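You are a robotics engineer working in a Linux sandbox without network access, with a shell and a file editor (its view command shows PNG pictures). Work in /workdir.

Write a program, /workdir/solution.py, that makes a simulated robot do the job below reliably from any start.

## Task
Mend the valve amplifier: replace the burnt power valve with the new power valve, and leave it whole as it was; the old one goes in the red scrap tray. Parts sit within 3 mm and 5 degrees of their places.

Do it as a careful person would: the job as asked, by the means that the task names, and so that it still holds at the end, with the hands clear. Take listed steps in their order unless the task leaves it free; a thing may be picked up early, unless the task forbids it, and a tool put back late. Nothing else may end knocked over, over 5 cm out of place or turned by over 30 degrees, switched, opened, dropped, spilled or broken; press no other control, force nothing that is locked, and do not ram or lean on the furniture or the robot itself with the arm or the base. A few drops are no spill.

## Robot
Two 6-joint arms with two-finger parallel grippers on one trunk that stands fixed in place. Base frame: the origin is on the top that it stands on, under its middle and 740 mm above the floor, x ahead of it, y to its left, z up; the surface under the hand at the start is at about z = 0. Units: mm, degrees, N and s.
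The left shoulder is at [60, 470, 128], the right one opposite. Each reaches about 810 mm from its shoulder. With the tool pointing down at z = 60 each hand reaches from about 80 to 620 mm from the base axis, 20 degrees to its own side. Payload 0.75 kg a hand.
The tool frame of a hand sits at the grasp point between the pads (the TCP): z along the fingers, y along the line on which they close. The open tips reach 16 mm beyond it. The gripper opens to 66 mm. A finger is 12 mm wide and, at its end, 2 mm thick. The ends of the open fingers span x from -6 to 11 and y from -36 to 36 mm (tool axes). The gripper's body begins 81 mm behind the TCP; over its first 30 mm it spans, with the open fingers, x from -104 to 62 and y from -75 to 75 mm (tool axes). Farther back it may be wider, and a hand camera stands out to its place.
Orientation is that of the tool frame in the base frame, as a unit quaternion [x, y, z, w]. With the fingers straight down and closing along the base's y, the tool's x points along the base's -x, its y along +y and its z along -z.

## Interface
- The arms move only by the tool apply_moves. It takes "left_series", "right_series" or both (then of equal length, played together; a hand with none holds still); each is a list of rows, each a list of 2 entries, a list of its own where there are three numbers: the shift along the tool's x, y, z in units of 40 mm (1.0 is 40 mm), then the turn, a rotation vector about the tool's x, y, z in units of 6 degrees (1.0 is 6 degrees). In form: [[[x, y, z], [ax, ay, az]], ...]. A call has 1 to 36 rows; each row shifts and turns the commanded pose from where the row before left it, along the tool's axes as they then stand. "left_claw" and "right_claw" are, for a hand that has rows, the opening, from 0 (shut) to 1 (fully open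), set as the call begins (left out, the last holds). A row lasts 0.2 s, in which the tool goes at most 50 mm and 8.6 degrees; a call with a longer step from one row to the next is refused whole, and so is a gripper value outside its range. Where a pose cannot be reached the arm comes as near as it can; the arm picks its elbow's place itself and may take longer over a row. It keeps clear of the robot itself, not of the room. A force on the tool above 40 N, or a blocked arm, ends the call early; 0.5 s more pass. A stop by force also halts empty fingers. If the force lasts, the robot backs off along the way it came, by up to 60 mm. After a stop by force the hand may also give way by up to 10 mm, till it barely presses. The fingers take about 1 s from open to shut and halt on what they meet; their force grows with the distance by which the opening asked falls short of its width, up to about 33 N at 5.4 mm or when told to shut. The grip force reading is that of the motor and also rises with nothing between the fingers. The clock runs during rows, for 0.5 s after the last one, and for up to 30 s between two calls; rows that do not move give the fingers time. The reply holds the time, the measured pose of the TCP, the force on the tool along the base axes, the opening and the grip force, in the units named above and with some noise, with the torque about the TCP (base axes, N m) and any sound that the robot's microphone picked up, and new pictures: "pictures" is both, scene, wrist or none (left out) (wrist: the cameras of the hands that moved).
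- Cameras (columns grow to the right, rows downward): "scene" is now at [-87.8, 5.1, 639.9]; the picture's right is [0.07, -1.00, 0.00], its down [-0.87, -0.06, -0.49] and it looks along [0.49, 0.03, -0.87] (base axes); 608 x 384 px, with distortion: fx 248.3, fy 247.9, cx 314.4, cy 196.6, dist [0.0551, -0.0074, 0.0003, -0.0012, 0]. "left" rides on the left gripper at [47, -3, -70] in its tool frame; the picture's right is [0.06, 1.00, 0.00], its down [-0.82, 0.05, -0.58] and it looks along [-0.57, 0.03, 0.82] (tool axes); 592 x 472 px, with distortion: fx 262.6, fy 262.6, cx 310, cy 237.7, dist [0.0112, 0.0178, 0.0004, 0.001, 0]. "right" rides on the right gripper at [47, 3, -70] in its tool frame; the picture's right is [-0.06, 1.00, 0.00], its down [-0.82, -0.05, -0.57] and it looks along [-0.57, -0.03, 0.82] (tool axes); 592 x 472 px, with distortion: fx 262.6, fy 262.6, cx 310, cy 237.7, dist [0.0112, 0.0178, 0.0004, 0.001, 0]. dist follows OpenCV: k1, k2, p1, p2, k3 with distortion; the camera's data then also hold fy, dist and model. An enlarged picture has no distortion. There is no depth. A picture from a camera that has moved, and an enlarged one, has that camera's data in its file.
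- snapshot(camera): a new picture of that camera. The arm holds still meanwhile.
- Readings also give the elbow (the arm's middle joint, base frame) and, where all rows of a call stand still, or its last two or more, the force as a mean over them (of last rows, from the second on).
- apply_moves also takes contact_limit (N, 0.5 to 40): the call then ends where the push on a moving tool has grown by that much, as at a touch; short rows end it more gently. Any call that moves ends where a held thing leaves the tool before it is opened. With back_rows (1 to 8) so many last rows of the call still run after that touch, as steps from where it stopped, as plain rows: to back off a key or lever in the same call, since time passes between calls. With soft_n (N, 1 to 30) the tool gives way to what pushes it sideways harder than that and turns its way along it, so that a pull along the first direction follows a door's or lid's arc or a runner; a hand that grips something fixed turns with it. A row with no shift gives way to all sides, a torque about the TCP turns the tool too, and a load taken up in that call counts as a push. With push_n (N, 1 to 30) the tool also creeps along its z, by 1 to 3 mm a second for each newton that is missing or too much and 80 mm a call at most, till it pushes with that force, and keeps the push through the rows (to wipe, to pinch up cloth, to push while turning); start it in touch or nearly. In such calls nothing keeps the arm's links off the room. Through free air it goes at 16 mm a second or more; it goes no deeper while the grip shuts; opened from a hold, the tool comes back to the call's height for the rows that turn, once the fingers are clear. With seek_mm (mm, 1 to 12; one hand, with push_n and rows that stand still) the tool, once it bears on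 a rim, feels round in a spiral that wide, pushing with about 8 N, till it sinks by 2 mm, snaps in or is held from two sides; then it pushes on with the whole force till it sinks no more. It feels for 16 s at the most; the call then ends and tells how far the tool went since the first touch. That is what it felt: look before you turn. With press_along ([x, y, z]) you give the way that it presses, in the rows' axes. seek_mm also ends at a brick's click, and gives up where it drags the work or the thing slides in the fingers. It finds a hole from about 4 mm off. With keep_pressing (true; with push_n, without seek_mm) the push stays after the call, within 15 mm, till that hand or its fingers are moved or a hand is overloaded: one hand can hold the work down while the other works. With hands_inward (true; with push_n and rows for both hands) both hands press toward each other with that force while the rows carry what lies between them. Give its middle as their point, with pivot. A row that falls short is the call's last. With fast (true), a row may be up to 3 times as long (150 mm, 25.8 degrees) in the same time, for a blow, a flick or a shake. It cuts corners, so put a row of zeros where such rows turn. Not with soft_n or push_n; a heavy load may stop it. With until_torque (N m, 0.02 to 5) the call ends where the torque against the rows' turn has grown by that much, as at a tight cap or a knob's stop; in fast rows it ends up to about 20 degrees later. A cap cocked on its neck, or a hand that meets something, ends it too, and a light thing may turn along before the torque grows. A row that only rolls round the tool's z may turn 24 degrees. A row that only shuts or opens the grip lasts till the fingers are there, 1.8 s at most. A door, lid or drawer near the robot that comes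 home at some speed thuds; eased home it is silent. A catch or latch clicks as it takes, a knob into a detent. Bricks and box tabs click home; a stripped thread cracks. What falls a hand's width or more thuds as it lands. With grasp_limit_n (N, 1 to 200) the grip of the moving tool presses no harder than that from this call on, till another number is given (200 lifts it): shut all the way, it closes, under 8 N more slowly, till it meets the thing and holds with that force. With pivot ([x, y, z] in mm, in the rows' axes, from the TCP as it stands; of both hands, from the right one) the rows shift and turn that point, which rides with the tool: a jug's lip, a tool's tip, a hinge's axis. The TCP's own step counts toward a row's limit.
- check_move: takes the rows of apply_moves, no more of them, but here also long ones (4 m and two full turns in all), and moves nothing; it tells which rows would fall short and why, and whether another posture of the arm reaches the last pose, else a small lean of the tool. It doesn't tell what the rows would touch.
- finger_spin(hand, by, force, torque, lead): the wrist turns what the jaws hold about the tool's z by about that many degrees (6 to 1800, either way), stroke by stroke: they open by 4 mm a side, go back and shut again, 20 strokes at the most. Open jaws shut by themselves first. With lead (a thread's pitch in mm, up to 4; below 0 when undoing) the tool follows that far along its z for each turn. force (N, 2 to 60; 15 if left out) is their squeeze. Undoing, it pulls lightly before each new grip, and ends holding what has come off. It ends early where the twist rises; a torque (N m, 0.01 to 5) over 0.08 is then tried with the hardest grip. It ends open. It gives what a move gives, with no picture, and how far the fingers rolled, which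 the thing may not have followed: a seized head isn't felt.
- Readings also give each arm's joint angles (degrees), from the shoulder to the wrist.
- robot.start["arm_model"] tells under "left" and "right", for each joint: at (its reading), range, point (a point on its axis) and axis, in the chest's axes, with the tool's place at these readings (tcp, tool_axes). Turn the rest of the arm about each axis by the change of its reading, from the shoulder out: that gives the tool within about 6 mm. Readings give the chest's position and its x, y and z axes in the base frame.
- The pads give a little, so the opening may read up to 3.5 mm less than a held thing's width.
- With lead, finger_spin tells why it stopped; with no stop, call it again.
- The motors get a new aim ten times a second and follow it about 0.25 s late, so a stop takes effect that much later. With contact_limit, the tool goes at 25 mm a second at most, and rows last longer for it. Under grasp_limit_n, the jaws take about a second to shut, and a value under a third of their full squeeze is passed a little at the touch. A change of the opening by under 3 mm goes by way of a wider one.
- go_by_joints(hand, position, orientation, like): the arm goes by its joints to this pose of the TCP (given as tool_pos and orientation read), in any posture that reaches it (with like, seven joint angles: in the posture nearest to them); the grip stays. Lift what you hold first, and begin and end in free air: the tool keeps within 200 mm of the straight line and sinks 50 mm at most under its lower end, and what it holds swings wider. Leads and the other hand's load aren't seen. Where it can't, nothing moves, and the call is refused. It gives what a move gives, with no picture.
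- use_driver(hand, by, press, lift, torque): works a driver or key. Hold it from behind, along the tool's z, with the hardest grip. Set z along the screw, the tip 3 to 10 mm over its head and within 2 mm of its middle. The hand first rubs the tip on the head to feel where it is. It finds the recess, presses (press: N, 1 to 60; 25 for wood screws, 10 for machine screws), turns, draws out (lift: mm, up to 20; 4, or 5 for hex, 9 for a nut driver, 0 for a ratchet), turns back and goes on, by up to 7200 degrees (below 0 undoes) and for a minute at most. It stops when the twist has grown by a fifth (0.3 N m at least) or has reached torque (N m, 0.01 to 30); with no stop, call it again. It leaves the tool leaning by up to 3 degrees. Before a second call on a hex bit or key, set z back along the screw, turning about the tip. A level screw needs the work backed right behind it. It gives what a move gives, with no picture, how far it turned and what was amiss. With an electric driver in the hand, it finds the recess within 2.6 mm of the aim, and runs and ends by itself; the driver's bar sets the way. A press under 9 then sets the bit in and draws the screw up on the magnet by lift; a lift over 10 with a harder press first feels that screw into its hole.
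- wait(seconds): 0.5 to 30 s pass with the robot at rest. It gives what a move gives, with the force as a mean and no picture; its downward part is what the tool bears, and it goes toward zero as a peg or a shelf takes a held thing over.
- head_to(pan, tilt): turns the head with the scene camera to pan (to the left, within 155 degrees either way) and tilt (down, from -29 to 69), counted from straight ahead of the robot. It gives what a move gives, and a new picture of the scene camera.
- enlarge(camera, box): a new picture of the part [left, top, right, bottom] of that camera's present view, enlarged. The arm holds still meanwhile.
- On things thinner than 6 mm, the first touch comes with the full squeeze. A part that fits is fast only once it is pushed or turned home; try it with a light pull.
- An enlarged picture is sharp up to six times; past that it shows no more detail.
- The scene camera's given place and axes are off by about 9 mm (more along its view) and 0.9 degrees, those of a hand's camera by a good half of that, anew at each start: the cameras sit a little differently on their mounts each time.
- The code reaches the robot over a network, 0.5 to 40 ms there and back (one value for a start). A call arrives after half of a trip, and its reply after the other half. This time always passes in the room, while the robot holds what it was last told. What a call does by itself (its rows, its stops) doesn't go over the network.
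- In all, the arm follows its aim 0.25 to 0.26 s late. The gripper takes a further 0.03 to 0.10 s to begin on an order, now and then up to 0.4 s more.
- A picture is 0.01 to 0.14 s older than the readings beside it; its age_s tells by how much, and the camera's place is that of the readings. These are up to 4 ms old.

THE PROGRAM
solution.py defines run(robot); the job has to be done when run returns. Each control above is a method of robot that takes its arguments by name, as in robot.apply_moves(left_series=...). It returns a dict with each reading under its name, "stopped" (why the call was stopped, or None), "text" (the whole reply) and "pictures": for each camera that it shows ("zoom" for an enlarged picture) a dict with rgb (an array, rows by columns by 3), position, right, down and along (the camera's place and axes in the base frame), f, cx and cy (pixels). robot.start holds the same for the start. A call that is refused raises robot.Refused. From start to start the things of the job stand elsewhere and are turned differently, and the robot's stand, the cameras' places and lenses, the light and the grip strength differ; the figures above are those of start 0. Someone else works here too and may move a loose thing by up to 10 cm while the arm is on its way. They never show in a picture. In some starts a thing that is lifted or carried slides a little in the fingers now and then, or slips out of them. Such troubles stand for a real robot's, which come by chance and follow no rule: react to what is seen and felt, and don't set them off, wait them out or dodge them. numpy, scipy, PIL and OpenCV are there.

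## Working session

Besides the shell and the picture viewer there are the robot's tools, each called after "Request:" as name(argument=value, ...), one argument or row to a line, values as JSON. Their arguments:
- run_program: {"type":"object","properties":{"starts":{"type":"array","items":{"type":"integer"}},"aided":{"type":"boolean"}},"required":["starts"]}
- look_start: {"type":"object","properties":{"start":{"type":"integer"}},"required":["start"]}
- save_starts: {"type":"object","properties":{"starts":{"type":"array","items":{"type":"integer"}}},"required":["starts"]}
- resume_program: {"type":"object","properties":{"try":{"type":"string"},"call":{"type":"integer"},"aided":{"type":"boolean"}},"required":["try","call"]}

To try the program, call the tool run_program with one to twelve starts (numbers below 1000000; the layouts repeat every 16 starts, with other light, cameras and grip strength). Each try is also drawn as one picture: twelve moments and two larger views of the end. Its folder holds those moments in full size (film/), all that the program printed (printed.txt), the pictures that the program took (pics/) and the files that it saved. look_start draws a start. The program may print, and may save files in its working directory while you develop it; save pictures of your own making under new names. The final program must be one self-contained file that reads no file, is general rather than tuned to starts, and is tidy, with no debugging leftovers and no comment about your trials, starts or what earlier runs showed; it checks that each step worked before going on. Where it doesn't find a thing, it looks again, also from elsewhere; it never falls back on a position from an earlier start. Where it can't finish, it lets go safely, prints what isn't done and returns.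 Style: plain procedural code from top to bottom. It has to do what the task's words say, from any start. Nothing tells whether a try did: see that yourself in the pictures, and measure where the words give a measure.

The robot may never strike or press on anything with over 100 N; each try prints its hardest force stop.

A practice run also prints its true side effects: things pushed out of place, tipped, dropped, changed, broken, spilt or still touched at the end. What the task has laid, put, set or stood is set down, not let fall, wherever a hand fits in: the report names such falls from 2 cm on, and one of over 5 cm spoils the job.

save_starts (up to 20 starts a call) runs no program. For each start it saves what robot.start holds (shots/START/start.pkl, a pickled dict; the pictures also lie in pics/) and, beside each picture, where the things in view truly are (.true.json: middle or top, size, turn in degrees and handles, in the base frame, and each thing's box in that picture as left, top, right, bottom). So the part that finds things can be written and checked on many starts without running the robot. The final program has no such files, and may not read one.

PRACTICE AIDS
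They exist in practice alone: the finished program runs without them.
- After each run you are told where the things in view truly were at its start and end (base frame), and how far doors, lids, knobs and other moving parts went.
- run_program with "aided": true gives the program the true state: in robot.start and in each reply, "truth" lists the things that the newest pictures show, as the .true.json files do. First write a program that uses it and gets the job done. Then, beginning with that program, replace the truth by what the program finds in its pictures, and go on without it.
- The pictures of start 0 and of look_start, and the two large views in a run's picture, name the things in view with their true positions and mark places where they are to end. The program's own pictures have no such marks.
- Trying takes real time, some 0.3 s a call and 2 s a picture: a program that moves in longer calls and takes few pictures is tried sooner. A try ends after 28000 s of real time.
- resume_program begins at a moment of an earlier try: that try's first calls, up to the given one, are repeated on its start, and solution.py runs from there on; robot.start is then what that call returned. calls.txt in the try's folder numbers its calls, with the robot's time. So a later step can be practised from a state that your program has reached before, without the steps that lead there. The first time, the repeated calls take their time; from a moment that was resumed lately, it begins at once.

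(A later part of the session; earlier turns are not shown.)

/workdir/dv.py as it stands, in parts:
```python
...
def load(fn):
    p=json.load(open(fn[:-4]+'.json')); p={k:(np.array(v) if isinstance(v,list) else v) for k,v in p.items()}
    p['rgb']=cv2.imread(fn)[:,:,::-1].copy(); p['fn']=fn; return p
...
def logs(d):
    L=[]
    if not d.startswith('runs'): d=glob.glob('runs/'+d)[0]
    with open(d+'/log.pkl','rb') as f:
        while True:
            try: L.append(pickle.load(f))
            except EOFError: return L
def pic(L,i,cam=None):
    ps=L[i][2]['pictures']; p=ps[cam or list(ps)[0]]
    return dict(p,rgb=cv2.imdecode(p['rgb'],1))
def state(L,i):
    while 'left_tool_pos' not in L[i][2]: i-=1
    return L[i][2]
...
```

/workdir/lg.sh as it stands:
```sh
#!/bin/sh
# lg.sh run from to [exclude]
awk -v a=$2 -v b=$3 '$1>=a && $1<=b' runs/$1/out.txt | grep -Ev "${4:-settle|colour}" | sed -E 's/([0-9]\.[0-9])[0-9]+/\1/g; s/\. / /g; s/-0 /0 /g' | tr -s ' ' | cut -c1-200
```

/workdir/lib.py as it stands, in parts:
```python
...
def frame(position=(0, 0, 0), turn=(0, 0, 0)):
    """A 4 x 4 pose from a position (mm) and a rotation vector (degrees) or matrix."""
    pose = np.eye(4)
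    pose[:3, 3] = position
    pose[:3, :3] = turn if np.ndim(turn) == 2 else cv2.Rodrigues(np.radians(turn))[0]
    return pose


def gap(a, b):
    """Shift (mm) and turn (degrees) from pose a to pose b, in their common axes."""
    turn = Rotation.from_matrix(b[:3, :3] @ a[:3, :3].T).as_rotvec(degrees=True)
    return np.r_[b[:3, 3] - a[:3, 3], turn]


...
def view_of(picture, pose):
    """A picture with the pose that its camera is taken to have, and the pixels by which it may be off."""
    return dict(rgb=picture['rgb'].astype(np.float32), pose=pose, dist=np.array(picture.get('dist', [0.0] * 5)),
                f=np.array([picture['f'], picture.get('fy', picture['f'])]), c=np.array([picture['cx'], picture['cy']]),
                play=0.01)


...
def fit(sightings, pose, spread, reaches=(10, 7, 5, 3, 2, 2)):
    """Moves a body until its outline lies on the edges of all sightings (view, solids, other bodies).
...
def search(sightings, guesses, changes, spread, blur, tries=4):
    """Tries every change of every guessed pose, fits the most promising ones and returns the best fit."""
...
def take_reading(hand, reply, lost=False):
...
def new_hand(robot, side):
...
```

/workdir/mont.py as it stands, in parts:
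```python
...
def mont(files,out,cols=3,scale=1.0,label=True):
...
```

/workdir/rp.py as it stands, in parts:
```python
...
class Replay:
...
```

Request:
run_program(
  starts=[19,30,16,17,18,20,21,22,23,24,25,26],
  aided=true,
)

```text
start 19: the program ran to its end; ended at 751 s after 263 calls; force stops 0; side effects: none; picture: runs/013_start19/film.png
truly, at the start (base frame, mm): grey valve amplifier middle [207.0, -16.0, 67.0], turned -81.0 degrees; red driver valve middle [153.0, 37.0, 90.0], turned -81.0 degrees; new power valve middle [257.0, -341.0, 46.0], turned -107.0 degrees; brown rectifier valve middle [171.0, -82.0, 94.0], turned -81.0 degrees; black valve cage middle [162.0, -23.0, 118.0], turned -81.0 degrees; burnt power valve middle [162.0, -23.0, 98.0], turned -81.0 degrees; red scrap tray top [166.0, 254.0, 4.0], turned -111.0 degrees; wooden valve holder middle [153.0, -258.0, 12.0], turned -90.0 degrees; red scrap tray middle [166.0, 254.0, 15.0], turned -111.0 degrees; red t-shirt middle [512.0, -423.0, 44.0], its own corners (two of the hem, then the upper outer ends) [[418.0, -430.0, 3.0], [522.0, -404.0, 2.0], [431.0, -551.0, 12.0], [443.0, -363.0, 1.0]], the middle of its top edge [622.0, -455.0, 5.0], 12% lying open; blue polishing cloth middle [472.0, 438.0, 1.0], its own corners [[344.0, 569.0, 2.0], [339.0, 320.0, 1.0], [592.0, 312.0, 1.0], [596.0, 562.0, 1.0]], 100% lying open
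truly, at the end (base frame, mm): grey valve amplifier middle [207.0, -16.0, 67.0], turned -81.0 degrees; red driver valve middle [153.0, 37.0, 90.0], turned -81.0 degrees; new power valve middle [162.0, -23.0, 98.0], turned -81.0 degrees; brown rectifier valve middle [171.0, -82.0, 94.0], turned -81.0 degrees; black valve cage middle [509.0, -98.0, 28.0], turned -76.0 degrees; burnt power valve middle [156.0, 258.0, 19.0], turned 160.0 degrees; red scrap tray top [166.0, 254.0, 4.0], turned -111.0 degrees; red t-shirt middle [512.0, -423.0, 44.0], its own corners (two of the hem, then the upper outer ends) [[418.0, -430.0, 3.0], [522.0, -404.0, 2.0], [431.0, -551.0, 12.0], [443.0, -363.0, 1.0]], the middle of its top edge [622.0, -455.0, 5.0], 12% lying open; blue polishing cloth middle [472.0, 438.0, 1.0], its own corners [[344.0, 569.0, 2.0], [339.0, 320.0, 1.0], [592.0, 312.0, 1.0], [596.0, 562.0, 1.0]], 100% lying open; wooden valve holder middle [153.0, -258.0, 12.0], turned -90.0 degrees; red scrap tray middle [166.0, 254.0, 15.0], turned -111.0 degrees
Trouble while trying to put the cage back: the cage slipped out of the fingers
Trouble while trying to put the cage back: the cage is nowhere to be seen
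Trouble while trying to put the cage back: the cage is nowhere to be seen
Not done: put the cage back

start 30: the program ran to its end; ended at 296 s after 127 calls; force stops 0; side effects: va power is still touched; picture: runs/013_start30/film.png
truly, at the start (base frame, mm): grey valve amplifier middle [225.0, -24.0, 67.0], turned -124.0 degrees; red driver valve middle [221.0, 51.0, 90.0], turned -124.0 degrees; new power valve middle [33.0, -255.0, 15.0], turned -95.0 degrees; brown rectifier valve middle [154.0, -48.0, 94.0], turned -124.0 degrees; black valve cage middle [187.0, 2.0, 118.0], turned -124.0 degrees; burnt power valve middle [187.0, 2.0, 98.0], turned -124.0 degrees; red scrap tray top [201.0, 259.0, 4.0], turned -89.0 degrees; red scrap tray middle [201.0, 259.0, 15.0], turned -89.0 degrees; wooden valve holder middle [145.0, -260.0, 12.0], turned -85.0 degrees
truly, at the end (base frame, mm): grey valve amplifier middle [225.0, -24.0, 67.0], turned -124.0 degrees; red driver valve middle [221.0, 51.0, 90.0], turned -124.0 degrees; new power valve middle [186.0, 3.0, 170.0], turned -164.0 degrees; brown rectifier valve middle [154.0, -48.0, 94.0], turned -124.0 degrees; black valve cage middle [441.0, -139.0, 56.0], turned -124.0 degrees; burnt power valve middle [212.0, 257.0, 19.0], turned -174.0 degrees; red scrap tray top [201.0, 258.0, 4.0], turned -89.0 degrees; red scrap tray middle [201.0, 258.0, 15.0], turned -89.0 degrees; wooden valve holder middle [145.0, -260.0, 12.0], turned -85.0 degrees; blue polishing cloth middle [472.0, 438.0, 1.0], its own corners [[344.0, 569.0, 2.0], [339.0, 320.0, 1.0], [592.0, 312.0, 1.0], [596.0, 562.0, 1.0]], 100% lying open
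Trouble while trying to plug in the new valve: the right arm cannot reach its goal
Trouble while trying to plug in the new valve: the right arm cannot reach its goal
Trouble while trying to plug in the new valve: the new valve cannot be brought to its place as it is held
Not done: plug in the new valve, put the cage back

start 16: the program ran to its end; ended at 332 s after 142 calls; force stops 0; side effects: none; picture: runs/013_start16/film.png
truly, at the start (base frame, mm): grey valve amplifier middle [237.0, 24.0, 67.0], turned -70.0 degrees; red driver valve middle [174.0, 65.0, 90.0], turned -70.0 degrees; new power valve middle [211.0, -300.0, 46.0], turned 166.0 degrees; brown rectifier valve middle [216.0, -47.0, 94.0], turned -70.0 degrees; black valve cage middle [195.0, 9.0, 118.0], turned -70.0 degrees; burnt power valve middle [195.0, 9.0, 98.0], turned -70.0 degrees; red scrap tray top [210.0, 296.0, 4.0], turned -90.0 degrees; red scrap tray middle [210.0, 296.0, 15.0], turned -90.0 degrees; wooden valve holder middle [178.0, -212.0, 12.0], turned -97.0 degrees
truly, at the end (base frame, mm): grey valve amplifier middle [237.0, 24.0, 67.0], turned -70.0 degrees; red driver valve middle [174.0, 65.0, 90.0], turned -70.0 degrees; new power valve middle [195.0, 9.0, 98.0], turned -70.0 degrees; brown rectifier valve middle [216.0, -47.0, 94.0], turned -70.0 degrees; black valve cage middle [195.0, 9.0, 118.0], turned -69.0 degrees; burnt power valve middle [199.0, 303.0, 20.0], turned -1.0 degrees; red scrap tray top [210.0, 296.0, 4.0], turned -90.0 degrees; red t-shirt middle [512.0, -373.0, 44.0], its own corners (two of the hem, then the upper outer ends) [[418.0, -380.0, 3.0], [522.0, -354.0, 2.0], [431.0, -501.0, 12.0], [443.0,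 -313.0, 1.0]], the middle of its top edge [622.0, -405.0, 5.0], 12% lying open; red scrap tray middle [210.0, 296.0, 15.0], turned -90.0 degrees; blue polishing cloth middle [472.0, 488.0, 1.0], its own corners [[344.0, 619.0, 2.0], [340.0, 370.0, 1.0], [592.0, 362.0, 1.0], [596.0, 612.0, 1.0]], 100% lying open; wooden valve holder middle [178.0, -212.0, 12.0], turned -97.0 degrees

start 17: the program ran to its end; ended at 335 s after 144 calls; force stops 0; side effects: none; picture: runs/013_start17/film.png
truly, at the start (base frame, mm): grey valve amplifier middle [237.0, -30.0, 67.0], turned -71.0 degrees; red driver valve middle [175.0, 12.0, 90.0], turned -71.0 degrees; new power valve middle [49.0, -248.0, 46.0], turned -151.0 degrees; brown rectifier valve middle [214.0, -102.0, 94.0], turned -71.0 degrees; black valve cage middle [194.0, -45.0, 118.0], turned -71.0 degrees; burnt power valve middle [194.0, -45.0, 98.0], turned -71.0 degrees; red scrap tray top [129.0, 244.0, 4.0], turned -100.0 degrees; wooden valve holder middle [169.0, -290.0, 12.0], turned -62.0 degrees; blue polishing cloth middle [472.0, 438.0, 1.0], its own corners [[344.0, 569.0, 2.0], [339.0, 320.0, 1.0], [592.0, 312.0, 1.0], [596.0, 562.0, 1.0]], 100% lying open; red scrap tray middle [129.0, 244.0, 15.0], turned -100.0 degrees
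truly, at the end (base frame, mm): grey valve amplifier middle [237.0, -30.0, 67.0], turned -71.0 degrees; red driver valve middle [175.0, 12.0, 90.0], turned -71.0 degrees; new power valve middle [194.0, -45.0, 98.0], turned -72.0 degrees; brown rectifier valve middle [214.0, -102.0, 94.0], turned -71.0 degrees; black valve cage middle [194.0, -45.0, 118.0], turned -71.0 degrees; burnt power valve middle [139.0, 236.0, 19.0], turned -40.0 degrees; red scrap tray top [129.0, 244.0, 4.0], turned -100.0 degrees; red t-shirt middle [512.0, -423.0, 44.0], its own corners (two of the hem, then the upper outer ends) [[418.0, -430.0, 3.0], [522.0, -404.0, 2.0], [431.0, -551.0, 12.0], [443.0, -363.0, 1.0]], the middle of its top edge [622.0, -455.0, 5.0], 12% lying open; blue polishing cloth middle [472.0, 438.0, 1.0], its own corners [[344.0, 569.0, 2.0], [339.0, 320.0, 1.0], [592.0, 312.0, 1.0], [596.0, 562.0, 1.0]], 100% lying open; wooden valve holder middle [169.0, -290.0, 12.0], turned -62.0 degrees; red scrap tray middle [129.0, 244.0, 15.0], turned -100.0 degrees

start 18: the program ran to its end; ended at 362 s after 161 calls; force stops 0; side effects: none; picture: runs/013_start18/film.png
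truly, at the start (base frame, mm): grey valve amplifier middle [238.0, -41.0, 67.0], turned -90.0 degrees; red driver valve middle [193.0, 19.0, 90.0], turned -90.0 degrees; new power valve middle [107.0, 38.0, 46.0], turned 133.0 degrees; brown rectifier valve middle [193.0, -101.0, 94.0], turned -90.0 degrees; black valve cage middle [193.0, -41.0, 118.0], turned -90.0 degrees; burnt power valve middle [193.0, -41.0, 98.0], turned -90.0 degrees; red scrap tray top [70.0, 229.0, 4.0], turned -59.0 degrees; red scrap tray middle [70.0, 229.0, 15.0], turned -59.0 degrees; blue polishing cloth middle [472.0, 388.0, 1.0], its own corners [[344.0, 519.0, 2.0], [339.0, 270.0, 1.0], [592.0, 263.0, 1.0], [596.0, 512.0, 1.0]], 100% lying open; wooden valve holder middle [123.0, -308.0, 12.0], turned -121.0 degrees
truly, at the end (base frame, mm): grey valve amplifier middle [238.0, -41.0, 67.0], turned -90.0 degrees; red driver valve middle [193.0, 19.0, 90.0], turned -90.0 degrees; new power valve middle [193.0, -41.0, 98.0], turned -91.0 degrees; brown rectifier valve middle [193.0, -101.0, 94.0], turned -90.0 degrees; black valve cage middle [193.0, -41.0, 118.0], turned -90.0 degrees; burnt power valve middle [73.0, 236.0, 19.0], turned -115.0 degrees; red scrap tray top [70.0, 229.0, 4.0], turned -59.0 degrees; red t-shirt middle [512.0, -472.0, 44.0], its own corners (two of the hem, then the upper outer ends) [[418.0, -480.0, 3.0], [522.0, -454.0, 2.0], [431.0, -601.0, 12.0], [443.0, -413.0, 1.0]], the middle of its top edge [622.0, -504.0, 5.0], 12% lying open; blue polishing cloth middle [472.0, 388.0, 1.0], its own corners [[344.0, 519.0, 2.0], [339.0, 270.0, 1.0], [592.0, 263.0, 1.0], [596.0, 512.0, 1.0]], 100% lying open; wooden valve holder middle [123.0, -308.0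, 12.0], turned -121.0 degrees; red scrap tray middle [70.0, 229.0, 15.0], turned -59.0 degrees

start 20: the program ran to its end; ended at 375 s after 158 calls; force stops 0; side effects: none; picture: runs/013_start20/film.png
truly, at the start (base frame, mm): grey valve amplifier middle [208.0, -29.0, 67.0], turned -79.0 degrees; red driver valve middle [152.0, 21.0, 90.0], turned -79.0 degrees; new power valve middle [15.0, -295.0, 46.0], turned -86.0 degrees; brown rectifier valve middle [175.0, -97.0, 94.0], turned -79.0 degrees; black valve cage middle [164.0, -38.0, 118.0], turned -79.0 degrees; burnt power valve middle [164.0, -38.0, 98.0], turned -79.0 degrees; red scrap tray top [161.0, 247.0, 4.0], turned -60.0 degrees; wooden valve holder middle [185.0, -280.0, 12.0], turned -75.0 degrees; red scrap tray middle [161.0, 247.0, 15.0], turned -60.0 degrees; red t-shirt middle [512.0, -423.0, 44.0], its own corners (two of the hem, then the upper outer ends) [[418.0, -430.0, 3.0], [522.0, -404.0, 2.0], [431.0, -551.0, 12.0], [443.0, -363.0, 1.0]], the middle of its top edge [622.0, -455.0, 5.0], 12% lying open
truly, at the end (base frame, mm): grey valve amplifier middle [208.0, -29.0, 67.0], turned -79.0 degrees; red driver valve middle [152.0, 21.0, 90.0], turned -79.0 degrees; new power valve middle [164.0, -38.0, 98.0], turned -79.0 degrees; brown rectifier valve middle [175.0, -97.0, 94.0], turned -79.0 degrees; black valve cage middle [164.0, -38.0, 118.0], turned -79.0 degrees; burnt power valve middle [164.0, 251.0, 20.0], turned -120.0 degrees; red scrap tray top [161.0, 247.0, 4.0], turned -60.0 degrees; red t-shirt middle [512.0, -423.0, 44.0], its own corners (two of the hem, then the upper outer ends) [[418.0, -430.0, 3.0], [522.0, -404.0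, 2.0], [431.0, -551.0, 12.0], [443.0, -363.0, 1.0]], the middle of its top edge [622.0, -455.0, 5.0], 12% lying open; blue polishing cloth middle [472.0, 438.0, 1.0], its own corners [[344.0, 569.0, 2.0], [339.0, 320.0, 1.0], [592.0, 312.0, 1.0], [596.0, 562.0, 1.0]], 100% lying open; wooden valve holder middle [185.0, -280.0, 12.0], turned -75.0 degrees; red scrap tray middle [161.0, 247.0, 15.0], turned -60.0 degrees

start 21: the program ran to its end; ended at 313 s after 125 calls; force stops 0; side effects: va burnt is still touched; picture: runs/013_start21/film.png
truly, at the start (base frame, mm): grey valve amplifier middle [166.0, -5.0, 67.0], turned -91.0 degrees; red driver valve middle [122.0, 55.0, 90.0], turned -91.0 degrees; new power valve middle [201.0, -281.0, 46.0], turned -38.0 degrees; brown rectifier valve middle [120.0, -65.0, 94.0], turned -91.0 degrees; black valve cage middle [121.0, -5.0, 118.0], turned -91.0 degrees; burnt power valve middle [121.0, -5.0, 98.0], turned -91.0 degrees; red scrap tray top [83.0, 259.0, 4.0], turned -102.0 degrees; wooden valve holder middle [108.0, -268.0, 12.0], turned -118.0 degrees; red scrap tray middle [83.0, 259.0, 15.0], turned -102.0 degrees; blue polishing cloth middle [472.0, 438.0, 1.0], its own corners [[344.0, 569.0, 2.0], [339.0, 320.0, 1.0], [592.0, 313.0, 1.0], [596.0, 562.0, 1.0]], 100% lying open
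truly, at the end (base frame, mm): grey valve amplifier middle [166.0, -5.0, 67.0], turned -91.0 degrees; red driver valve middle [122.0, 55.0, 90.0], turned -91.0 degrees; new power valve middle [201.0, -281.0, 46.0], turned -38.0 degrees; brown rectifier valve middle [120.0, -65.0, 94.0], turned -91.0 degrees; black valve cage middle [394.0, 37.0, 56.0], turned -106.0 degrees; burnt power valve middle [-67.0, 8.0, 410.0], turned -153.0 degrees; red scrap tray top [83.0, 259.0, 4.0], turned -102.0 degrees; red t-shirt middle [512.0, -422.0, 44.0], its own corners (two of the hem, then the upper outer ends) [[418.0, -430.0, 3.0], [522.0, -404.0, 2.0], [431.0, -551.0, 12.0], [443.0, -363.0, 1.0]], the middle of its top edge [622.0, -454.0, 5.0], 12% lying open
Trouble while trying to take the cage off: the left arm cannot reach its goal
Trouble while trying to put the burnt valve in the tray: the left arm stopped short (out of reach)
Trouble while trying to put the burnt valve in the tray: the left arm stopped short (out of reach)
Trouble while trying to put the burnt valve in the tray: the left arm stopped short (out of reach)
Not done: put the burnt valve in the tray, plug in the new valve, put the cage back

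start 22: the program ran to its end; ended at 84 s after 42 calls; force stops 0; side effects: none; picture: runs/013_start22/film.png
truly, at the start (base frame, mm): grey valve amplifier middle [206.0, -16.0, 67.0], turned -96.0 degrees; red driver valve middle [168.0, 49.0, 90.0], turned -96.0 degrees; new power valve middle [35.0, -203.0, 46.0], turned 125.0 degrees; brown rectifier valve middle [155.0, -71.0, 94.0], turned -96.0 degrees; black valve cage middle [161.0, -11.0, 118.0], turned -96.0 degrees; burnt power valve middle [161.0, -11.0, 98.0], turned -96.0 degrees; red scrap tray top [121.0, 245.0, 4.0], turned -96.0 degrees; wooden valve holder middle [127.0, -269.0, 12.0], turned -76.0 degrees; red scrap tray middle [121.0, 245.0, 15.0], turned -96.0 degrees; red t-shirt middle [512.0, -423.0, 44.0], its own corners (two of the hem, then the upper outer ends) [[418.0, -430.0, 3.0], [522.0, -404.0, 2.0], [431.0, -551.0, 12.0], [443.0, -363.0, 1.0]], the middle of its top edge [622.0, -455.0, 5.0], 12% lying open; blue polishing cloth middle [472.0, 438.0, 1.0], its own corners [[344.0, 569.0, 2.0], [339.0, 320.0, 1.0], [592.0, 312.0, 1.0], [596.0, 562.0, 1.0]], 100% lying open
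truly, at the end (base frame, mm): grey valve amplifier middle [206.0, -16.0, 67.0], turned -96.0 degrees; red driver valve middle [168.0, 49.0, 90.0], turned -96.0 degrees; new power valve middle [35.0, -203.0, 46.0], turned 125.0 degrees; brown rectifier valve middle [155.0, -71.0, 94.0], turned -96.0 degrees; black valve cage middle [161.0, -11.0, 118.0], turned -96.0 degrees; burnt power valve middle [161.0, -11.0, 98.0], turned -96.0 degrees; red scrap tray top [121.0, 245.0, 4.0], turned -96.0 degrees; red t-shirt middle [512.0, -423.0, 44.0], its own corners (two of the hem, then the upper outer ends) [[418.0, -430.0, 3.0], [522.0, -404.0, 2.0], [431.0, -551.0, 12.0], [443.0, -363.0, 1.0]], the middle of its top edge [622.0, -455.0, 5.0], 12% lying open; blue polishing cloth middle [472.0, 438.0, 1.0], its own corners [[344.0, 569.0, 2.0], [339.0, 320.0, 1.0], [592.0, 312.0, 1.0], [596.0, 562.0, 1.0]], 100% lying open; wooden valve holder middle [127.0, -269.0, 12.0], turned -76.0 degrees; red scrap tray middle [121.0, 245.0, 15.0], turned -96.0 degrees
Trouble while trying to check the hands' cameras: the right hand's camera does not show its fingers
Trouble while trying to check the hands' cameras: the right hand's camera does not show its fingers
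Trouble while trying to check the hands' cameras: the right hand's camera does not show its fingers
Not done: check the hands' cameras, find the amplifier, check the arms, find the loose things, take the cage off, put the burnt valve in the tray, plug in the new valve, put the cage back

start 23: the program ran to its end; ended at 366 s after 155 calls; force stops 0; side effects: none; picture: runs/013_start23/film.png
truly, at the start (base frame, mm): grey valve amplifier middle [256.0, -116.0, 67.0], turned -98.0 degrees; red driver valve middle [220.0, -50.0, 90.0], turned -98.0 degrees; new power valve middle [262.0, -434.0, 46.0], turned -31.0 degrees; brown rectifier valve middle [203.0, -169.0, 94.0], turned -98.0 degrees; black valve cage middle [211.0, -110.0, 118.0], turned -98.0 degrees; burnt power valve middle [211.0, -110.0, 98.0], turned -98.0 degrees; red scrap tray top [120.0, 151.0, 4.0], turned -82.0 degrees; red t-shirt middle [512.0, -523.0, 44.0], its own corners (two of the hem, then the upper outer ends) [[418.0, -530.0, 3.0], [522.0, -504.0, 2.0], [431.0, -651.0, 12.0], [443.0, -463.0, 1.0]], the middle of its top edge [622.0, -555.0, 5.0], 12% lying open; blue polishing cloth middle [472.0, 338.0, 1.0], its own corners [[344.0, 469.0, 2.0], [339.0, 220.0, 1.0], [592.0, 212.0, 1.0], [596.0, 462.0, 1.0]], 100% lying open; wooden valve holder middle [181.0, -364.0, 12.0], turned -91.0 degrees
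truly, at the end (base frame, mm): grey valve amplifier middle [256.0, -116.0, 67.0], turned -98.0 degrees; red driver valve middle [220.0, -50.0, 90.0], turned -98.0 degrees; new power valve middle [211.0, -110.0, 98.0], turned -98.0 degrees; brown rectifier valve middle [203.0, -169.0, 94.0], turned -98.0 degrees; black valve cage middle [211.0, -110.0, 118.0], turned -98.0 degrees; burnt power valve middle [113.0, 144.0, 19.0], turned 34.0 degrees; red scrap tray top [120.0, 151.0, 4.0], turned -82.0 degrees; wooden valve holder middle [181.0, -364.0, 12.0], turned -91.0 degrees; blue polishing cloth middle [472.0, 338.0, 1.0], its own corners [[344.0, 469.0, 2.0], [339.0, 220.0, 1.0], [592.0, 212.0, 1.0], [596.0, 462.0, 1.0]], 100% lying open; red t-shirt middle [512.0, -523.0, 44.0], its own corners (two of the hem, then the upper outer ends) [[418.0, -530.0, 3.0], [522.0, -504.0, 2.0], [431.0, -651.0, 12.0], [443.0, -463.0, 1.0]], the middle of its top edge [622.0, -555.0, 5.0], 12% lying open; red scrap tray middle [120.0, 151.0, 15.0], turned -82.0 degrees

start 24: the program ran to its end; ended at 319 s after 137 calls; force stops 0; side effects: none; picture: runs/013_start24/film.png
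truly, at the start (base frame, mm): grey valve amplifier middle [264.0, -23.0, 67.0], turned -71.0 degrees; red driver valve middle [202.0, 19.0, 90.0], turned -71.0 degrees; new power valve middle [190.0, -319.0, 46.0], turned 6.0 degrees; brown rectifier valve middle [241.0, -94.0, 94.0], turned -71.0 degrees; black valve cage middle [222.0, -38.0, 118.0], turned -71.0 degrees; burnt power valve middle [222.0, -38.0, 98.0], turned -71.0 degrees; red scrap tray top [69.0, 250.0, 4.0], turned -78.0 degrees; wooden valve holder middle [120.0, -265.0, 12.0], turned -88.0 degrees; blue polishing cloth middle [472.0, 438.0, 1.0], its own corners [[344.0, 569.0, 2.0], [339.0, 320.0, 1.0], [592.0, 312.0, 1.0], [596.0, 562.0, 1.0]], 100% lying open; red t-shirt middle [512.0, -423.0, 44.0], its own corners (two of the hem, then the upper outer ends) [[418.0, -430.0, 3.0], [522.0, -404.0, 2.0], [431.0, -551.0, 12.0], [443.0, -363.0, 1.0]], the middle of its top edge [622.0, -455.0, 5.0], 12% lying open
truly, at the end (base frame, mm): grey valve amplifier middle [264.0, -23.0, 67.0], turned -71.0 degrees; red driver valve middle [202.0, 19.0, 90.0], turned -71.0 degrees; new power valve middle [222.0, -38.0, 98.0], turned -71.0 degrees; brown rectifier valve middle [241.0, -94.0, 94.0], turned -71.0 degrees; black valve cage middle [559.0, -156.0, 56.0], turned -86.0 degrees; burnt power valve middle [60.0, 257.0, 19.0], turned 162.0 degrees; red scrap tray top [69.0, 250.0, 4.0], turned -78.0 degrees; red t-shirt middle [512.0, -423.0, 44.0], its own corners (two of the hem, then the upper outer ends) [[418.0, -430.0, 3.0], [522.0, -404.0, 2.0], [431.0, -551.0, 12.0], [443.0, -363.0, 1.0]], the middle of its top edge [622.0, -455.0, 5.0], 12% lying open; blue polishing cloth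 middle [472.0, 438.0, 1.0], its own corners [[344.0, 569.0, 2.0], [339.0, 320.0, 1.0], [592.0, 312.0, 1.0], [596.0, 562.0, 1.0]], 100% lying open; wooden valve holder middle [120.0, -265.0, 12.0], turned -88.0 degrees; red scrap tray middle [69.0, 250.0, 15.0], turned -78.0 degrees
Trouble while trying to take the cage off: the right arm cannot reach its goal
Trouble while trying to put the cage back: no hand can reach the cage
Trouble while trying to put the cage back: no hand can reach the cage
Trouble while trying to put the cage back: no hand can reach the cage
Not done: put the cage back

start 25: the program ran to its end; ended at 347 s after 155 calls; force stops 0; side effects: none; picture: runs/013_start25/film.png
truly, at the start (base frame, mm): grey valve amplifier middle [236.0, -8.0, 67.0], turned -86.0 degrees; red driver valve middle [187.0, 49.0, 90.0], turned -86.0 degrees; new power valve middle [285.0, -231.0, 46.0], turned -45.0 degrees; brown rectifier valve middle [196.0, -71.0, 94.0], turned -86.0 degrees; black valve cage middle [191.0, -11.0, 118.0], turned -86.0 degrees; burnt power valve middle [191.0, -11.0, 98.0], turned -86.0 degrees; red scrap tray top [65.0, 282.0, 4.0], turned -108.0 degrees; red t-shirt middle [512.0, -422.0, 44.0], its own corners (two of the hem, then the upper outer ends) [[418.0, -430.0, 3.0], [522.0, -404.0, 2.0], [431.0, -551.0, 12.0], [443.0, -363.0, 1.0]], the middle of its top edge [622.0, -454.0, 5.0], 12% lying open; red scrap tray middle [65.0, 282.0, 15.0], turned -108.0 degrees; blue polishing cloth middle [472.0, 438.0, 1.0], its own corners [[344.0, 569.0, 2.0], [339.0, 320.0, 1.0], [592.0, 313.0, 1.0], [596.0, 562.0, 1.0]], 100% lying open; wooden valve holder middle [85.0, -275.0, 12.0], turned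 -90.0 degrees
truly, at the end (base frame, mm): grey valve amplifier middle [236.0, -8.0, 67.0], turned -86.0 degrees; red driver valve middle [187.0, 49.0, 90.0], turned -86.0 degrees; new power valve middle [191.0, -11.0, 98.0], turned -86.0 degrees; brown rectifier valve middle [196.0, -71.0, 94.0], turned -86.0 degrees; black valve cage middle [191.0, -11.0, 118.0], turned -86.0 degrees; burnt power valve middle [58.0, 289.0, 19.0], turned -44.0 degrees; red scrap tray top [65.0, 282.0, 4.0], turned -108.0 degrees; red t-shirt middle [512.0, -422.0, 44.0], its own corners (two of the hem, then the upper outer ends) [[418.0, -430.0, 3.0], [522.0, -404.0, 2.0], [431.0, -551.0, 12.0], [443.0, -363.0, 1.0]], the middle of its top edge [622.0, -454.0, 5.0], 12% lying open; blue polishing cloth middle [472.0, 438.0, 1.0], its own corners [[344.0, 569.0, 2.0], [339.0, 320.0, 1.0], [592.0, 313.0, 1.0], [596.0, 562.0, 1.0]], 100% lying open; wooden valve holder middle [85.0, -275.0, 12.0], turned -90.0 degrees; red scrap tray middle [65.0, 282.0, 15.0], turned -108.0 degrees

start 26: the program ran to its end; ended at 53 s after 26 calls; force stops 0; side effects: none; picture: runs/013_start26/film.png
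truly, at the start (base frame, mm): grey valve amplifier middle [255.0, -69.0, 67.0], turned -167.0 degrees; red driver valve middle [303.0, -12.0, 90.0], turned -167.0 degrees; new power valve middle [194.0, -315.0, 46.0], turned -157.0 degrees; brown rectifier valve middle [186.0, -39.0, 94.0], turned -167.0 degrees; black valve cage middle [245.0, -26.0, 118.0], turned -167.0 degrees; burnt power valve middle [245.0, -26.0, 98.0], turned -167.0 degrees; red scrap tray top [127.0, 244.0, 4.0], turned -101.0 degrees; red t-shirt middle [512.0, -423.0, 44.0], its own corners (two of the hem, then the upper outer ends) [[418.0, -430.0, 3.0], [522.0, -404.0, 2.0], [431.0, -551.0, 12.0], [443.0, -363.0, 1.0]], the middle of its top edge [622.0, -455.0, 5.0], 12% lying open; wooden valve holder middle [116.0, -278.0, 12.0], turned -84.0 degrees; red scrap tray middle [127.0, 244.0, 15.0], turned -101.0 degrees; blue polishing cloth middle [472.0, 438.0, 1.0], its own corners [[344.0, 569.0, 2.0], [339.0, 320.0, 1.0], [592.0, 312.0, 1.0], [596.0, 562.0, 1.0]], 100% lying open
truly, at the end (base frame, mm): grey valve amplifier middle [255.0, -69.0, 67.0], turned -167.0 degrees; red driver valve middle [303.0, -12.0, 90.0], turned -167.0 degrees; new power valve middle [194.0, -315.0, 46.0], turned -157.0 degrees; brown rectifier valve middle [186.0, -39.0, 94.0], turned -167.0 degrees; black valve cage middle [245.0, -26.0, 118.0], turned -167.0 degrees; burnt power valve middle [245.0, -26.0, 98.0], turned -167.0 degrees; red scrap tray top [127.0, 244.0, 4.0], turned -101.0 degrees; red t-shirt middle [512.0, -423.0, 44.0], its own corners (two of the hem, then the upper outer ends) [[418.0, -430.0, 3.0], [522.0, -404.0, 2.0], [431.0, -551.0, 12.0], [443.0, -363.0, 1.0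]], the middle of its top edge [622.0, -455.0, 5.0], 12% lying open; red scrap tray middle [127.0, 244.0, 15.0], turned -101.0 degrees; blue polishing cloth middle [472.0, 438.0, 1.0], its own corners [[344.0, 569.0, 2.0], [339.0, 320.0, 1.0], [592.0, 312.0, 1.0], [596.0, 562.0, 1.0]], 100% lying open; wooden valve holder middle [116.0, -278.0, 12.0], turned -84.0 degrees
Trouble while trying to check the hands' cameras: the left hand's camera does not show its fingers
Trouble while trying to check the hands' cameras: the left hand's camera does not show its fingers
Trouble while trying to check the hands' cameras: the left hand's camera does not show its fingers
Not done: check the hands' cameras, find the amplifier, check the arms, find the loose things, take the cage off, put the burnt valve in the tray, plug in the new valve, put the cage back
```

```bash
cd /workdir && python3 sm.py '013*' 0; echo; grep -h mount runs/013_start22/out.txt | head -2;  grep -h mount runs/013_start26/out.txt | head -1; echo; sh lg.sh 013_start19 0 400 'settle|fix|colour|spot' | grep -A12 'put the cage back' | cut -c1-260; python3 - <<'E'
from rp import *
L=logs('013_start22'); M=logs('013_start26')
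mont([pic(L,8)['rgb'][:,:,::-1],pic(L,10)['rgb'][:,:,::-1],pic(M,3)['rgb'][:,:,::-1],pic(M,5)['rgb'][:,:,::-1]],'v/m.png',4,0.6)
E
```

```text
013_16 mnt 1.00|amp .96|tr 95,94,95|ho 100|ne 98,98|bu 79|ca 100|chk .92|hold 1.47x6|slide 4/2|seat .91 .2|set5 0/10|snap 2
013_17 mnt .98|amp .97|tr 65,64,69|ho 99|ne 91,89|bu 34,74|ca 100|chk .91|hold 1.44x6|slide 1/1|seat .96 1.3|set5 0/10|snap 2
013_18 mnt .95|amp .98|tr 98,97,98|ho 100|ne 41,80,91,82|bu 79|ca 100|chk .76|hold 1.27x7|slide 1/1|seat .96 1.2|set5 1/11|snap 2
013_19 mnt .88|amp .98|tr 94,88,95|ho 99|ne 100,100|bu 78|ca 100,27,28,30,28,32|chk .93|hold 1.59x4|slide 7/1|seat .88 .9|set5 3/9|snap 1
013_20 mnt .97|amp .98|tr 98,99,99|ho 100|ne 94,92|bu 78|ca 100|chk .92|hold 1.54x6|slide 2/1|seat .90 1.9|set5 1/10|snap 2
013_21 mnt .96|amp .98|tr 98,51,76|ho 100|ne 98|bu |ca 100|chk 1.00|hold .86x2|slide 6/0|seat .06 2.7|set5 1/4|snap 0
013_22 mnt .38|amp -|tr |ho |ne |bu |ca |chk -|hold -x0|slide 0/0|seat - .0|set5 0/0|snap 0
013_23 mnt .89|amp .99|tr 97,96,98|ho 98|ne 95,95|bu 78|ca 100|chk .85|hold 1.49x6|slide 1/0|seat .89 .5|set5 2/10|snap 2
013_24 mnt .99|amp .98|tr 86,79,84|ho 100|ne 100,100|bu 28,86|ca 100,100,100,100|chk .68|hold .76x4|slide 1/1|seat .06 1.1|set5 0/7|snap 1
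013_25 mnt .99|amp .98|tr 95,100,97|ho 100|ne 91,91|bu 81|ca 100|chk .83|hold 1.24x6|slide 2/2|seat .92 .4|set5 3/10|snap 2
013_26 mnt .27|amp -|tr |ho |ne |bu |ca |chk -|hold -x0|slide 0/0|seat - .0|set5 0/0|snap 0
013_30 mnt 1.00|amp .99|tr 96,96,97|ho 100,100,98|ne 63,66|bu 79|ca |chk .78|hold 1.47x4|slide 2/1|seat .97 1.2|set5 2/6|snap 0

5 mount [0.99 1.  ] [-2.21 -4.88 -9.2   0.12  0.15 -0.08]
10 mount [0.22 0.54] [ 5.28 -1.52  8.79  0.03 -0.01 -0.02]
5 mount [0.24 0.3 ] [ 2.22 -0.13  6.95 -0.02  0.01  0.01]

121 ===== put the cage back 55.7
123 close cage [1.] [ 439.3 -111.7 -0.4] ('T', [448, -103, 56], -81, 0)
123 choose right 12 [2]
125 travel right [ 439.0 -110.9 163.8] [ 41 34 53 5 88 -59.] [0 0 0] [ 0.5 1.5 -0.0]
126 check cage [0.9] [ 0.9 3.0 1.8 0.0 -0.1 0.0] ('T', [448, -103, 56], -81, 0)
128 check cage [0.9] [ 0.3 -0.0 0.0 -0.0 -0.0 0 ] ('T', [448, -103, 56], -81, 0)
134 width 11.7 ('T', [448, -102, 56], -81, 0)
136 ! apply_moves stopped in row 13 (right hand): the held thing left the tool; the commanded pose is now the measured one ['stopped in row 13 (right hand): the held thing left the tool; the commanded
136 TROUBLE the cage slipped out of the fingers
140 travel right [ 330 -400 290.] [ 17 -11 91 -3 101 14.] [0 0 0] [-0.0 1.6 -1.5]
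141 [('T', [207, -16, 67], -81, 0), ('T', [509, -98, 28], -76, 90), ('T', [166, 254, 15], -111, 0), ('T', [156, 258, 19], 160, 92), ('T', [162, -23, 98], -81, 0), ('T', [153, -258, 12], -90, 0)]
143 close cage [0.2] [ 473.5 -107.7 -0.0] ('T', [509, -98, 28], -76, 90)
145 close cage [0.2] [ 471.9 -106.7 0 ] ('T', [509, -98, 28], -76, 90)
```

View /workdir/v/m.png

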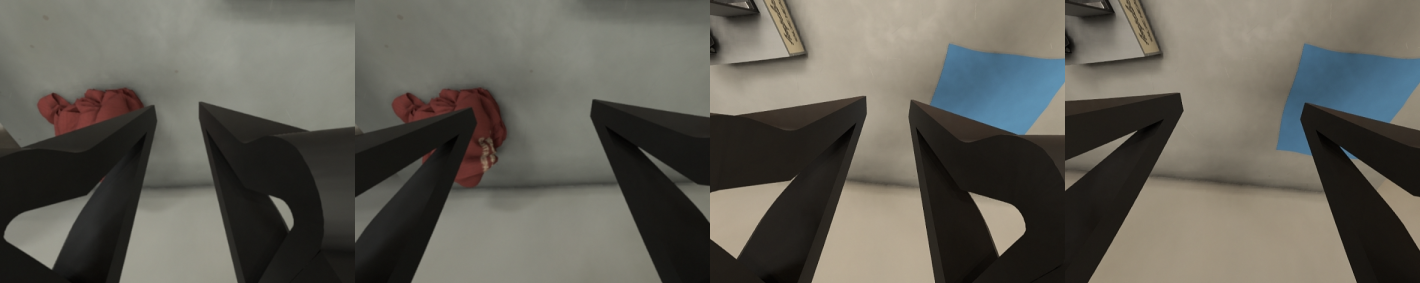

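```bash
cd /workdir && cat > t11.py <<'E'
from rp import *
import lib; from lib import *
def head(d,n=12):
    L=[]
    with open(d+'/log.pkl','rb') as f:
        for _ in range(n): L.append(pickle.load(f))
    return L
res=[]
for d in sorted(glob.glob('runs/01[123]*')):
    L=head(d); r=Replay(L)
    for side,ids in (('left',(3,5)),('right',(8,10))):
        hand=new_hand(r,side); S=[]
        for i in ids:
            take_reading(hand,L[i][2]); S.append((view_of(pic(L,i),hand['mount']),hand['fingers'],()))
        grid=np.array([frame(s) for s in itertools.product(range(-18,19,2),repeat=3)])
        f,m0,_=search(S,[frame()],grid,(5,5,5,.02,.02,.02),5)
        f,m,_=fit(S,f,(5,5,5,.4,.4,.4),(4,3,2,2))
        res.append(np.r_[m,gap(frame(),f)])
        if m.min()<.8 or d[-2:] in('22','26'): print(d,side,m0,m,gap(frame(),f))
print(np.mean(res,0),np.std(res,0))
E
python3 t11.py; sh lg.sh 013_start21 26 130 'fix|colour|spot' | cut -c1-170 | head -40
```

```text
runs/011_start13 left [0.72 0.95] [0.65 1.  ] [-0.88 -2.9   4.52  0.15 -0.02 -0.14]
runs/011_start14 right [0.65 0.9 ] [0.77 1.  ] [ 7.41 -3.79 -2.04  0.16 -0.04 -0.28]
runs/012_start0 right [0.7  0.74] [0.78 1.  ] [ 2.15 -2.72 -4.59 -0.19 -0.1   0.26]
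runs/012_start1 right [0.63 0.91] [0.5 1. ] [ 1.45 -3.94 -1.2   0.11  0.06 -0.14]
runs/012_start11 left [0.45 1.  ] [0.48 1.  ] [  7.76   2.53 -17.44  -0.04  -0.25   0.11]
runs/012_start13 left [0.72 0.95] [0.67 1.  ] [-0.88 -2.9   4.52  0.15 -0.02 -0.14]
runs/013_start19 right [0.72 0.83] [0.8  0.95] [ 4.84 -2.14 -2.67 -0.16  0.04  0.21]
runs/013_start22 left [0.98 0.96] [0.99 1.  ] [-2.21 -4.88 -9.2   0.12  0.15 -0.08]
runs/013_start22 right [0.84 0.99] [0.81 0.99] [10.39 -5.01 -5.49  0.05  0.   -0.07]
runs/013_start26 left [0.78 0.61] [1.   0.99] [10.85 -5.95 -6.27 -0.18 -0.04  0.7 ]
26 travel right [136.1 0.3 260 ] [ 78 10 72 0 85 -74.] [0 0 0] [ 0.6 -0.3 4.0]
28 travel right [ 330 -400 290.] [ 10 -14 93 -1 103 8.] [0 0 0] [ 0.5 -1.5 3.6]
28 [ 0.8 0.3 -0.3 0.7 -2.5 2.7 -7.2 18.2 0.8 1.1 0.0 -0.1 -0.0 -0.5 0.0]
28 ===== find the loose things 11.5
30 close tray [0.9] [ 72.1 283.7 0 ] ('T', [83, 259, 15], -102, 0)
32 close holder [1.] [ 104.6 -244.0 -0.0] ('T', [108, -268, 12], -118, 0)
41 close new valve [0.9] [ 198.2 -255.4 -0.0] ('T', [201, -281, 46], -38, 0)
42 ===== take the cage off 41.1
43 seated cage [0.9] [-0.0 0 0.1 0.0 -0.0 0.0] ('T', [121, -5, 118], -91, 0)
43 choose left 12 [1]
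45 travel left [114.2 17.5 226.1] [ 84 28 52 -5 101 -6.] [0 0 0] [ 1.3 -0.2 1.7]
46 check cage [1.] [ 0.1 0.1 0.6 0.1 -0.1 0.0] ('T', [121, -5, 118], -91, 0)
49 settle 2 [-0.1 -0.4 -1.3 -0.1 0.0 0.0]
50 check cage [1.] [ 0.3 0.1 0.2 0.0 -0.1 0.0] ('T', [121, -5, 118], -91, 0)
52 settle 1 [ 0.0 0.7 -1.1 0.1 0.1 0.1]
53 width 11.7 ('T', [121, -5, 118], -91, 0)
54 ! apply_moves None ['heard: pop']
56 travel left [389.2 58.4 147.9] [ 54 47 33 -5 101 -51.] [2 6 0] [ 0.0 3.1 -3.4]
58 hold cage [1 0.8] -0.7 [-0.6 -0.2 5.5 -0.0 -0.4 0.0] [389.2 63.0 31.0] 0.3 ('T', [397, 41, 85], -105, 1)
59 lower 10 [-4.0 0.3 5.0 0.5 0.3 -0.2] -2.5
60 lower -4 [-2.3 -1.9 2.0 -0.2 -0.1 -0.1] -1.8
62 TROUBLE the left arm cannot reach its goal
65 travel left [330 400 290.] [ 21 -11 90 -5 101 21.] [2 0 0] [-0.3 -1.4 -0.3]
67 [('T', [166, -5, 67], -91, 0), ('T', [394, 37, 56], -106, 0), ('T', [83, 259, 15], -102, 0), ('T', [121, -5, 98], -91, 0), ('T', [201, -281, 46], -38, 0), ('T', [108, 
68 seated cage [0.0] [-0.2 0.2 -2.7 -1.1 0.4 0.1] ('T', [394, 37, 56], -106, 0)
70 close cage [1.] [387.1 65.0 -0.2] ('T', [394, 37, 56], -106, 0)
70 ===== put the burnt valve in the tray 49.7
71 seated burnt valve [0.8] [-0.4 -0.0 1.5 0.0 -0.1 0 ] ('T', [121, -5, 98], -91, 0)
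71 choose left 12 [0]
73 travel left [113.6 28.4 178.5] [ 81 1 108 7 33 164.] [0 0 2] [-2.1 -3.4 4.7]
74 check burnt valve [1.] [ 0.6 0.2 0.9 0 0.0 0 ] ('T', [121, -5, 98], -91, 0)
79 settle 4 [ 0.8 -0.0 0.4 -0.0 -0.0 0 ]
80 check burnt valve [1.] [ 0.1 0.2 0.0 -0.0 0.0 0 ] ('T', [121, -5, 98], -91, 0)
81 settle 0 [ 0.2 -0.3 -0.6 0.0 0.0 -0.1]
82 width 27.1 ('T', [121, -5, 98], -91, 0)
83 ! apply_moves None ['heard: pop']
85 travel left [ 58.5 269.0 95.4] [104 4 121 -22 89 158.] [10 12 0] [-0.8 3.1 -2.2]
106 close tray [0.5] [ 51.5 -417.5 0 ] ('T', [83, 259, 15], -102, 0)
109 travel right [ 300 -560 290.] [-24 -16 95 -1 103 -26.] [0 0 0] [-0.5 0.9 4.0]
118 close tray [0.7] [-129.3 -58.4 0 ] ('T', [83, 259, 15], -102, 0)Traceback (most recent call last):
  File "/workdir/t11.py", line 14, in <module>
    take_reading(hand,L[i][2]); S.append((view_of(pic(L,i),hand['mount']),hand['fingers'],()))
                                                  ~~~^^^^^
  File "/workdir/dv.py", line 45, in pic
    ps=L[i][2]['pictures']; p=ps[cam or list(ps)[0]]
                                        ~~~~~~~~^^^
IndexError: list index out of range
```

```bash
cd /workdir && sh lg.sh 013_start24 26 70 'fix|colour|spot|settle' | grep -A14 'take the cage' | cut -c1-150 | tail -9; echo;  sh lg.sh 013_start30 0 170 'fix|colour|spot' | grep -A40 'plug in the new' | cut -c1-150 | tail -22; python3 - <<'E'
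from rp import *
L=logs('013_start19')
for i in range(134,139): print(i,L[i][0],state(L,i)['right_tool_pos'],state(L,i)['right_gripper_width'],state(L,i)['time_s'],[l[-60:] for l in L[i][2]['text'].split('\n') if 'heard' in l])
print(L[0][2]['arm_model']['right']['range'])
E
```

```text
44 width 12.1 ('T', [222, -38, 118], -71, 0)
45 ! apply_moves None ['heard: pop']
47 travel right [ 550.3 -151.2 148.7] [ 25 48 32 20 92 -64.] [2 4 0] [ 1.4 -6.6 0.2]
49 hold cage [1 0.9] -0.0 [ 0.4 -0.6 0.0 0.4 0.1 0.0] [ 552.2 -157.7 39.9] 0.7 ('T', [559, -165, 95], -86, 1)
50 lower 10 [-2.3 -0.3 5.2 -0.3 0.5 -0.0] -2.4
51 lower -4 [ 2.0 2.5 1.2 0.3 -0.5 -0.1] 4.4
53 TROUBLE the right arm cannot reach its goal
57 travel right [ 330 -400 290.] [ 13 -14 93 2 101 16.] [0 0 0] [-0.2 0.9 -0.3 ]
58 [('T', [264, -23, 67], -71, 0), ('T', [559, -156, 56], -86, 0), ('T', [69, 250, 15], -78, 0), ('T', [222, -38, 98], -71, 0), ('T', [190, -319, 46],

91 choose right 12 [0]
94 travel right [ 19.3 -248.5 76.4 ] [127 -2 132 -28 77 -40.] [0 0 0] [-1.4 -1.5 -1.0]
95 check new valve [0.7] [-3.1 3.7 -0.8 -0.0 -0.1 1.7] ('T', [33, -255, 15], -95, 92)
97 settle 1 [-0.6 -0.0 -0.4 0.1 0.2 -0.0]
98 check new valve [0.7] [ 0.3 0.4 -0.1 -0.0 0 0.1] ('T', [33, -255, 15], -95, 92)
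103 settle 4 [ 0.9 -0.9 -1.0 -0.3 -0.4 -0.2]
104 width 27.1 ('T', [33, -256, 15], -95, 92)
108 close holder [1.] [ 157.8 -253.6 -0.1] ('T', [145, -260, 12], -85, 0)
109 travel right [ 163.6 -253.8 119.9] [ 42 9 118 28 101 -155.] [0 6 2] [ 0.4 -0.6 -2.3]
111 close holder [0.9] [ 157.8 -253.7 -0.0] ('T', [145, -260, 12], -85, 0)
112 travel right [ 163.6 -253.8 120 ] [ 42 9 118 28 101 -155.] [0 0 0] [-0.7 0.3 0.4]
114 hold new valve [0.9 0.7] -0.0 [-0.3 0.6 -1.1 -0.0 0.1 0.0] [ 157.9 -253.8 50.4] 0.1 ('T', [150, -260, 97], -28, 0)
114 stripe [-16.6 0.5] [-174.3 1.2]
115 check holder [0.9] [-3.3 0.3 -0.4 0.0 -0.0 0.5] ('T', [145, -260, 12], -85, 0)
115 TROUBLE the right arm cannot reach its goal
119 [('T', [225, -24, 67], -124, 0), ('T', [441, -139, 56], -124, 0), ('T', [201, 258, 15], -89, 0), ('T', [212, 257, 19], -174, 92), ('T', [150, -260
121 travel right [192.0 5.1 177.0] [ 86 3 113 -65 32 80.] [0 8 6] [-1.4 2.2 5.6]
123 hold new valve [0.7 0.7] -0.0 [0 -0.1 -0.9 0.1 -0.4 -0.2] [192.9 10.1 111.8 ] 0.8 ('T', [186, 2, 157], -164, 1)
123 stripe [-43.2 1.8] [0.3 1 ]
123 TROUBLE the right arm cannot reach its goal
127 [('T', [225, -24, 67], -124, 0), ('T', [441, -139, 56], -124, 0), ('T', [201, 258, 15], -89, 0), ('T', [212, 257, 19], -174, 92), ('T', [186, 3, 1
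127 TROUBLE the new valve cannot be brought to its place as it is held
134 apply_moves [450.1, -100.4, 106.7] 11.7 307.2 []
135 apply_moves [447.5, -100.5, 121.6] 11.4 309.9 []
136 apply_moves [448.9, -97.8, 201.5] 0.0 313.1 []
137 wait [449.1, -97.7, 201.9] 0.0 316.6 []
138 apply_moves [449.4, -97.7, 202.1] 0.0 318.3 []
[[-175.0, 175.0], [-104.0, 70.0], [0.0, 0.0], [2.0, 178.0], [-175.0, 175.0], [-105.0, 126.0], [-175.0, 175.0]]
```

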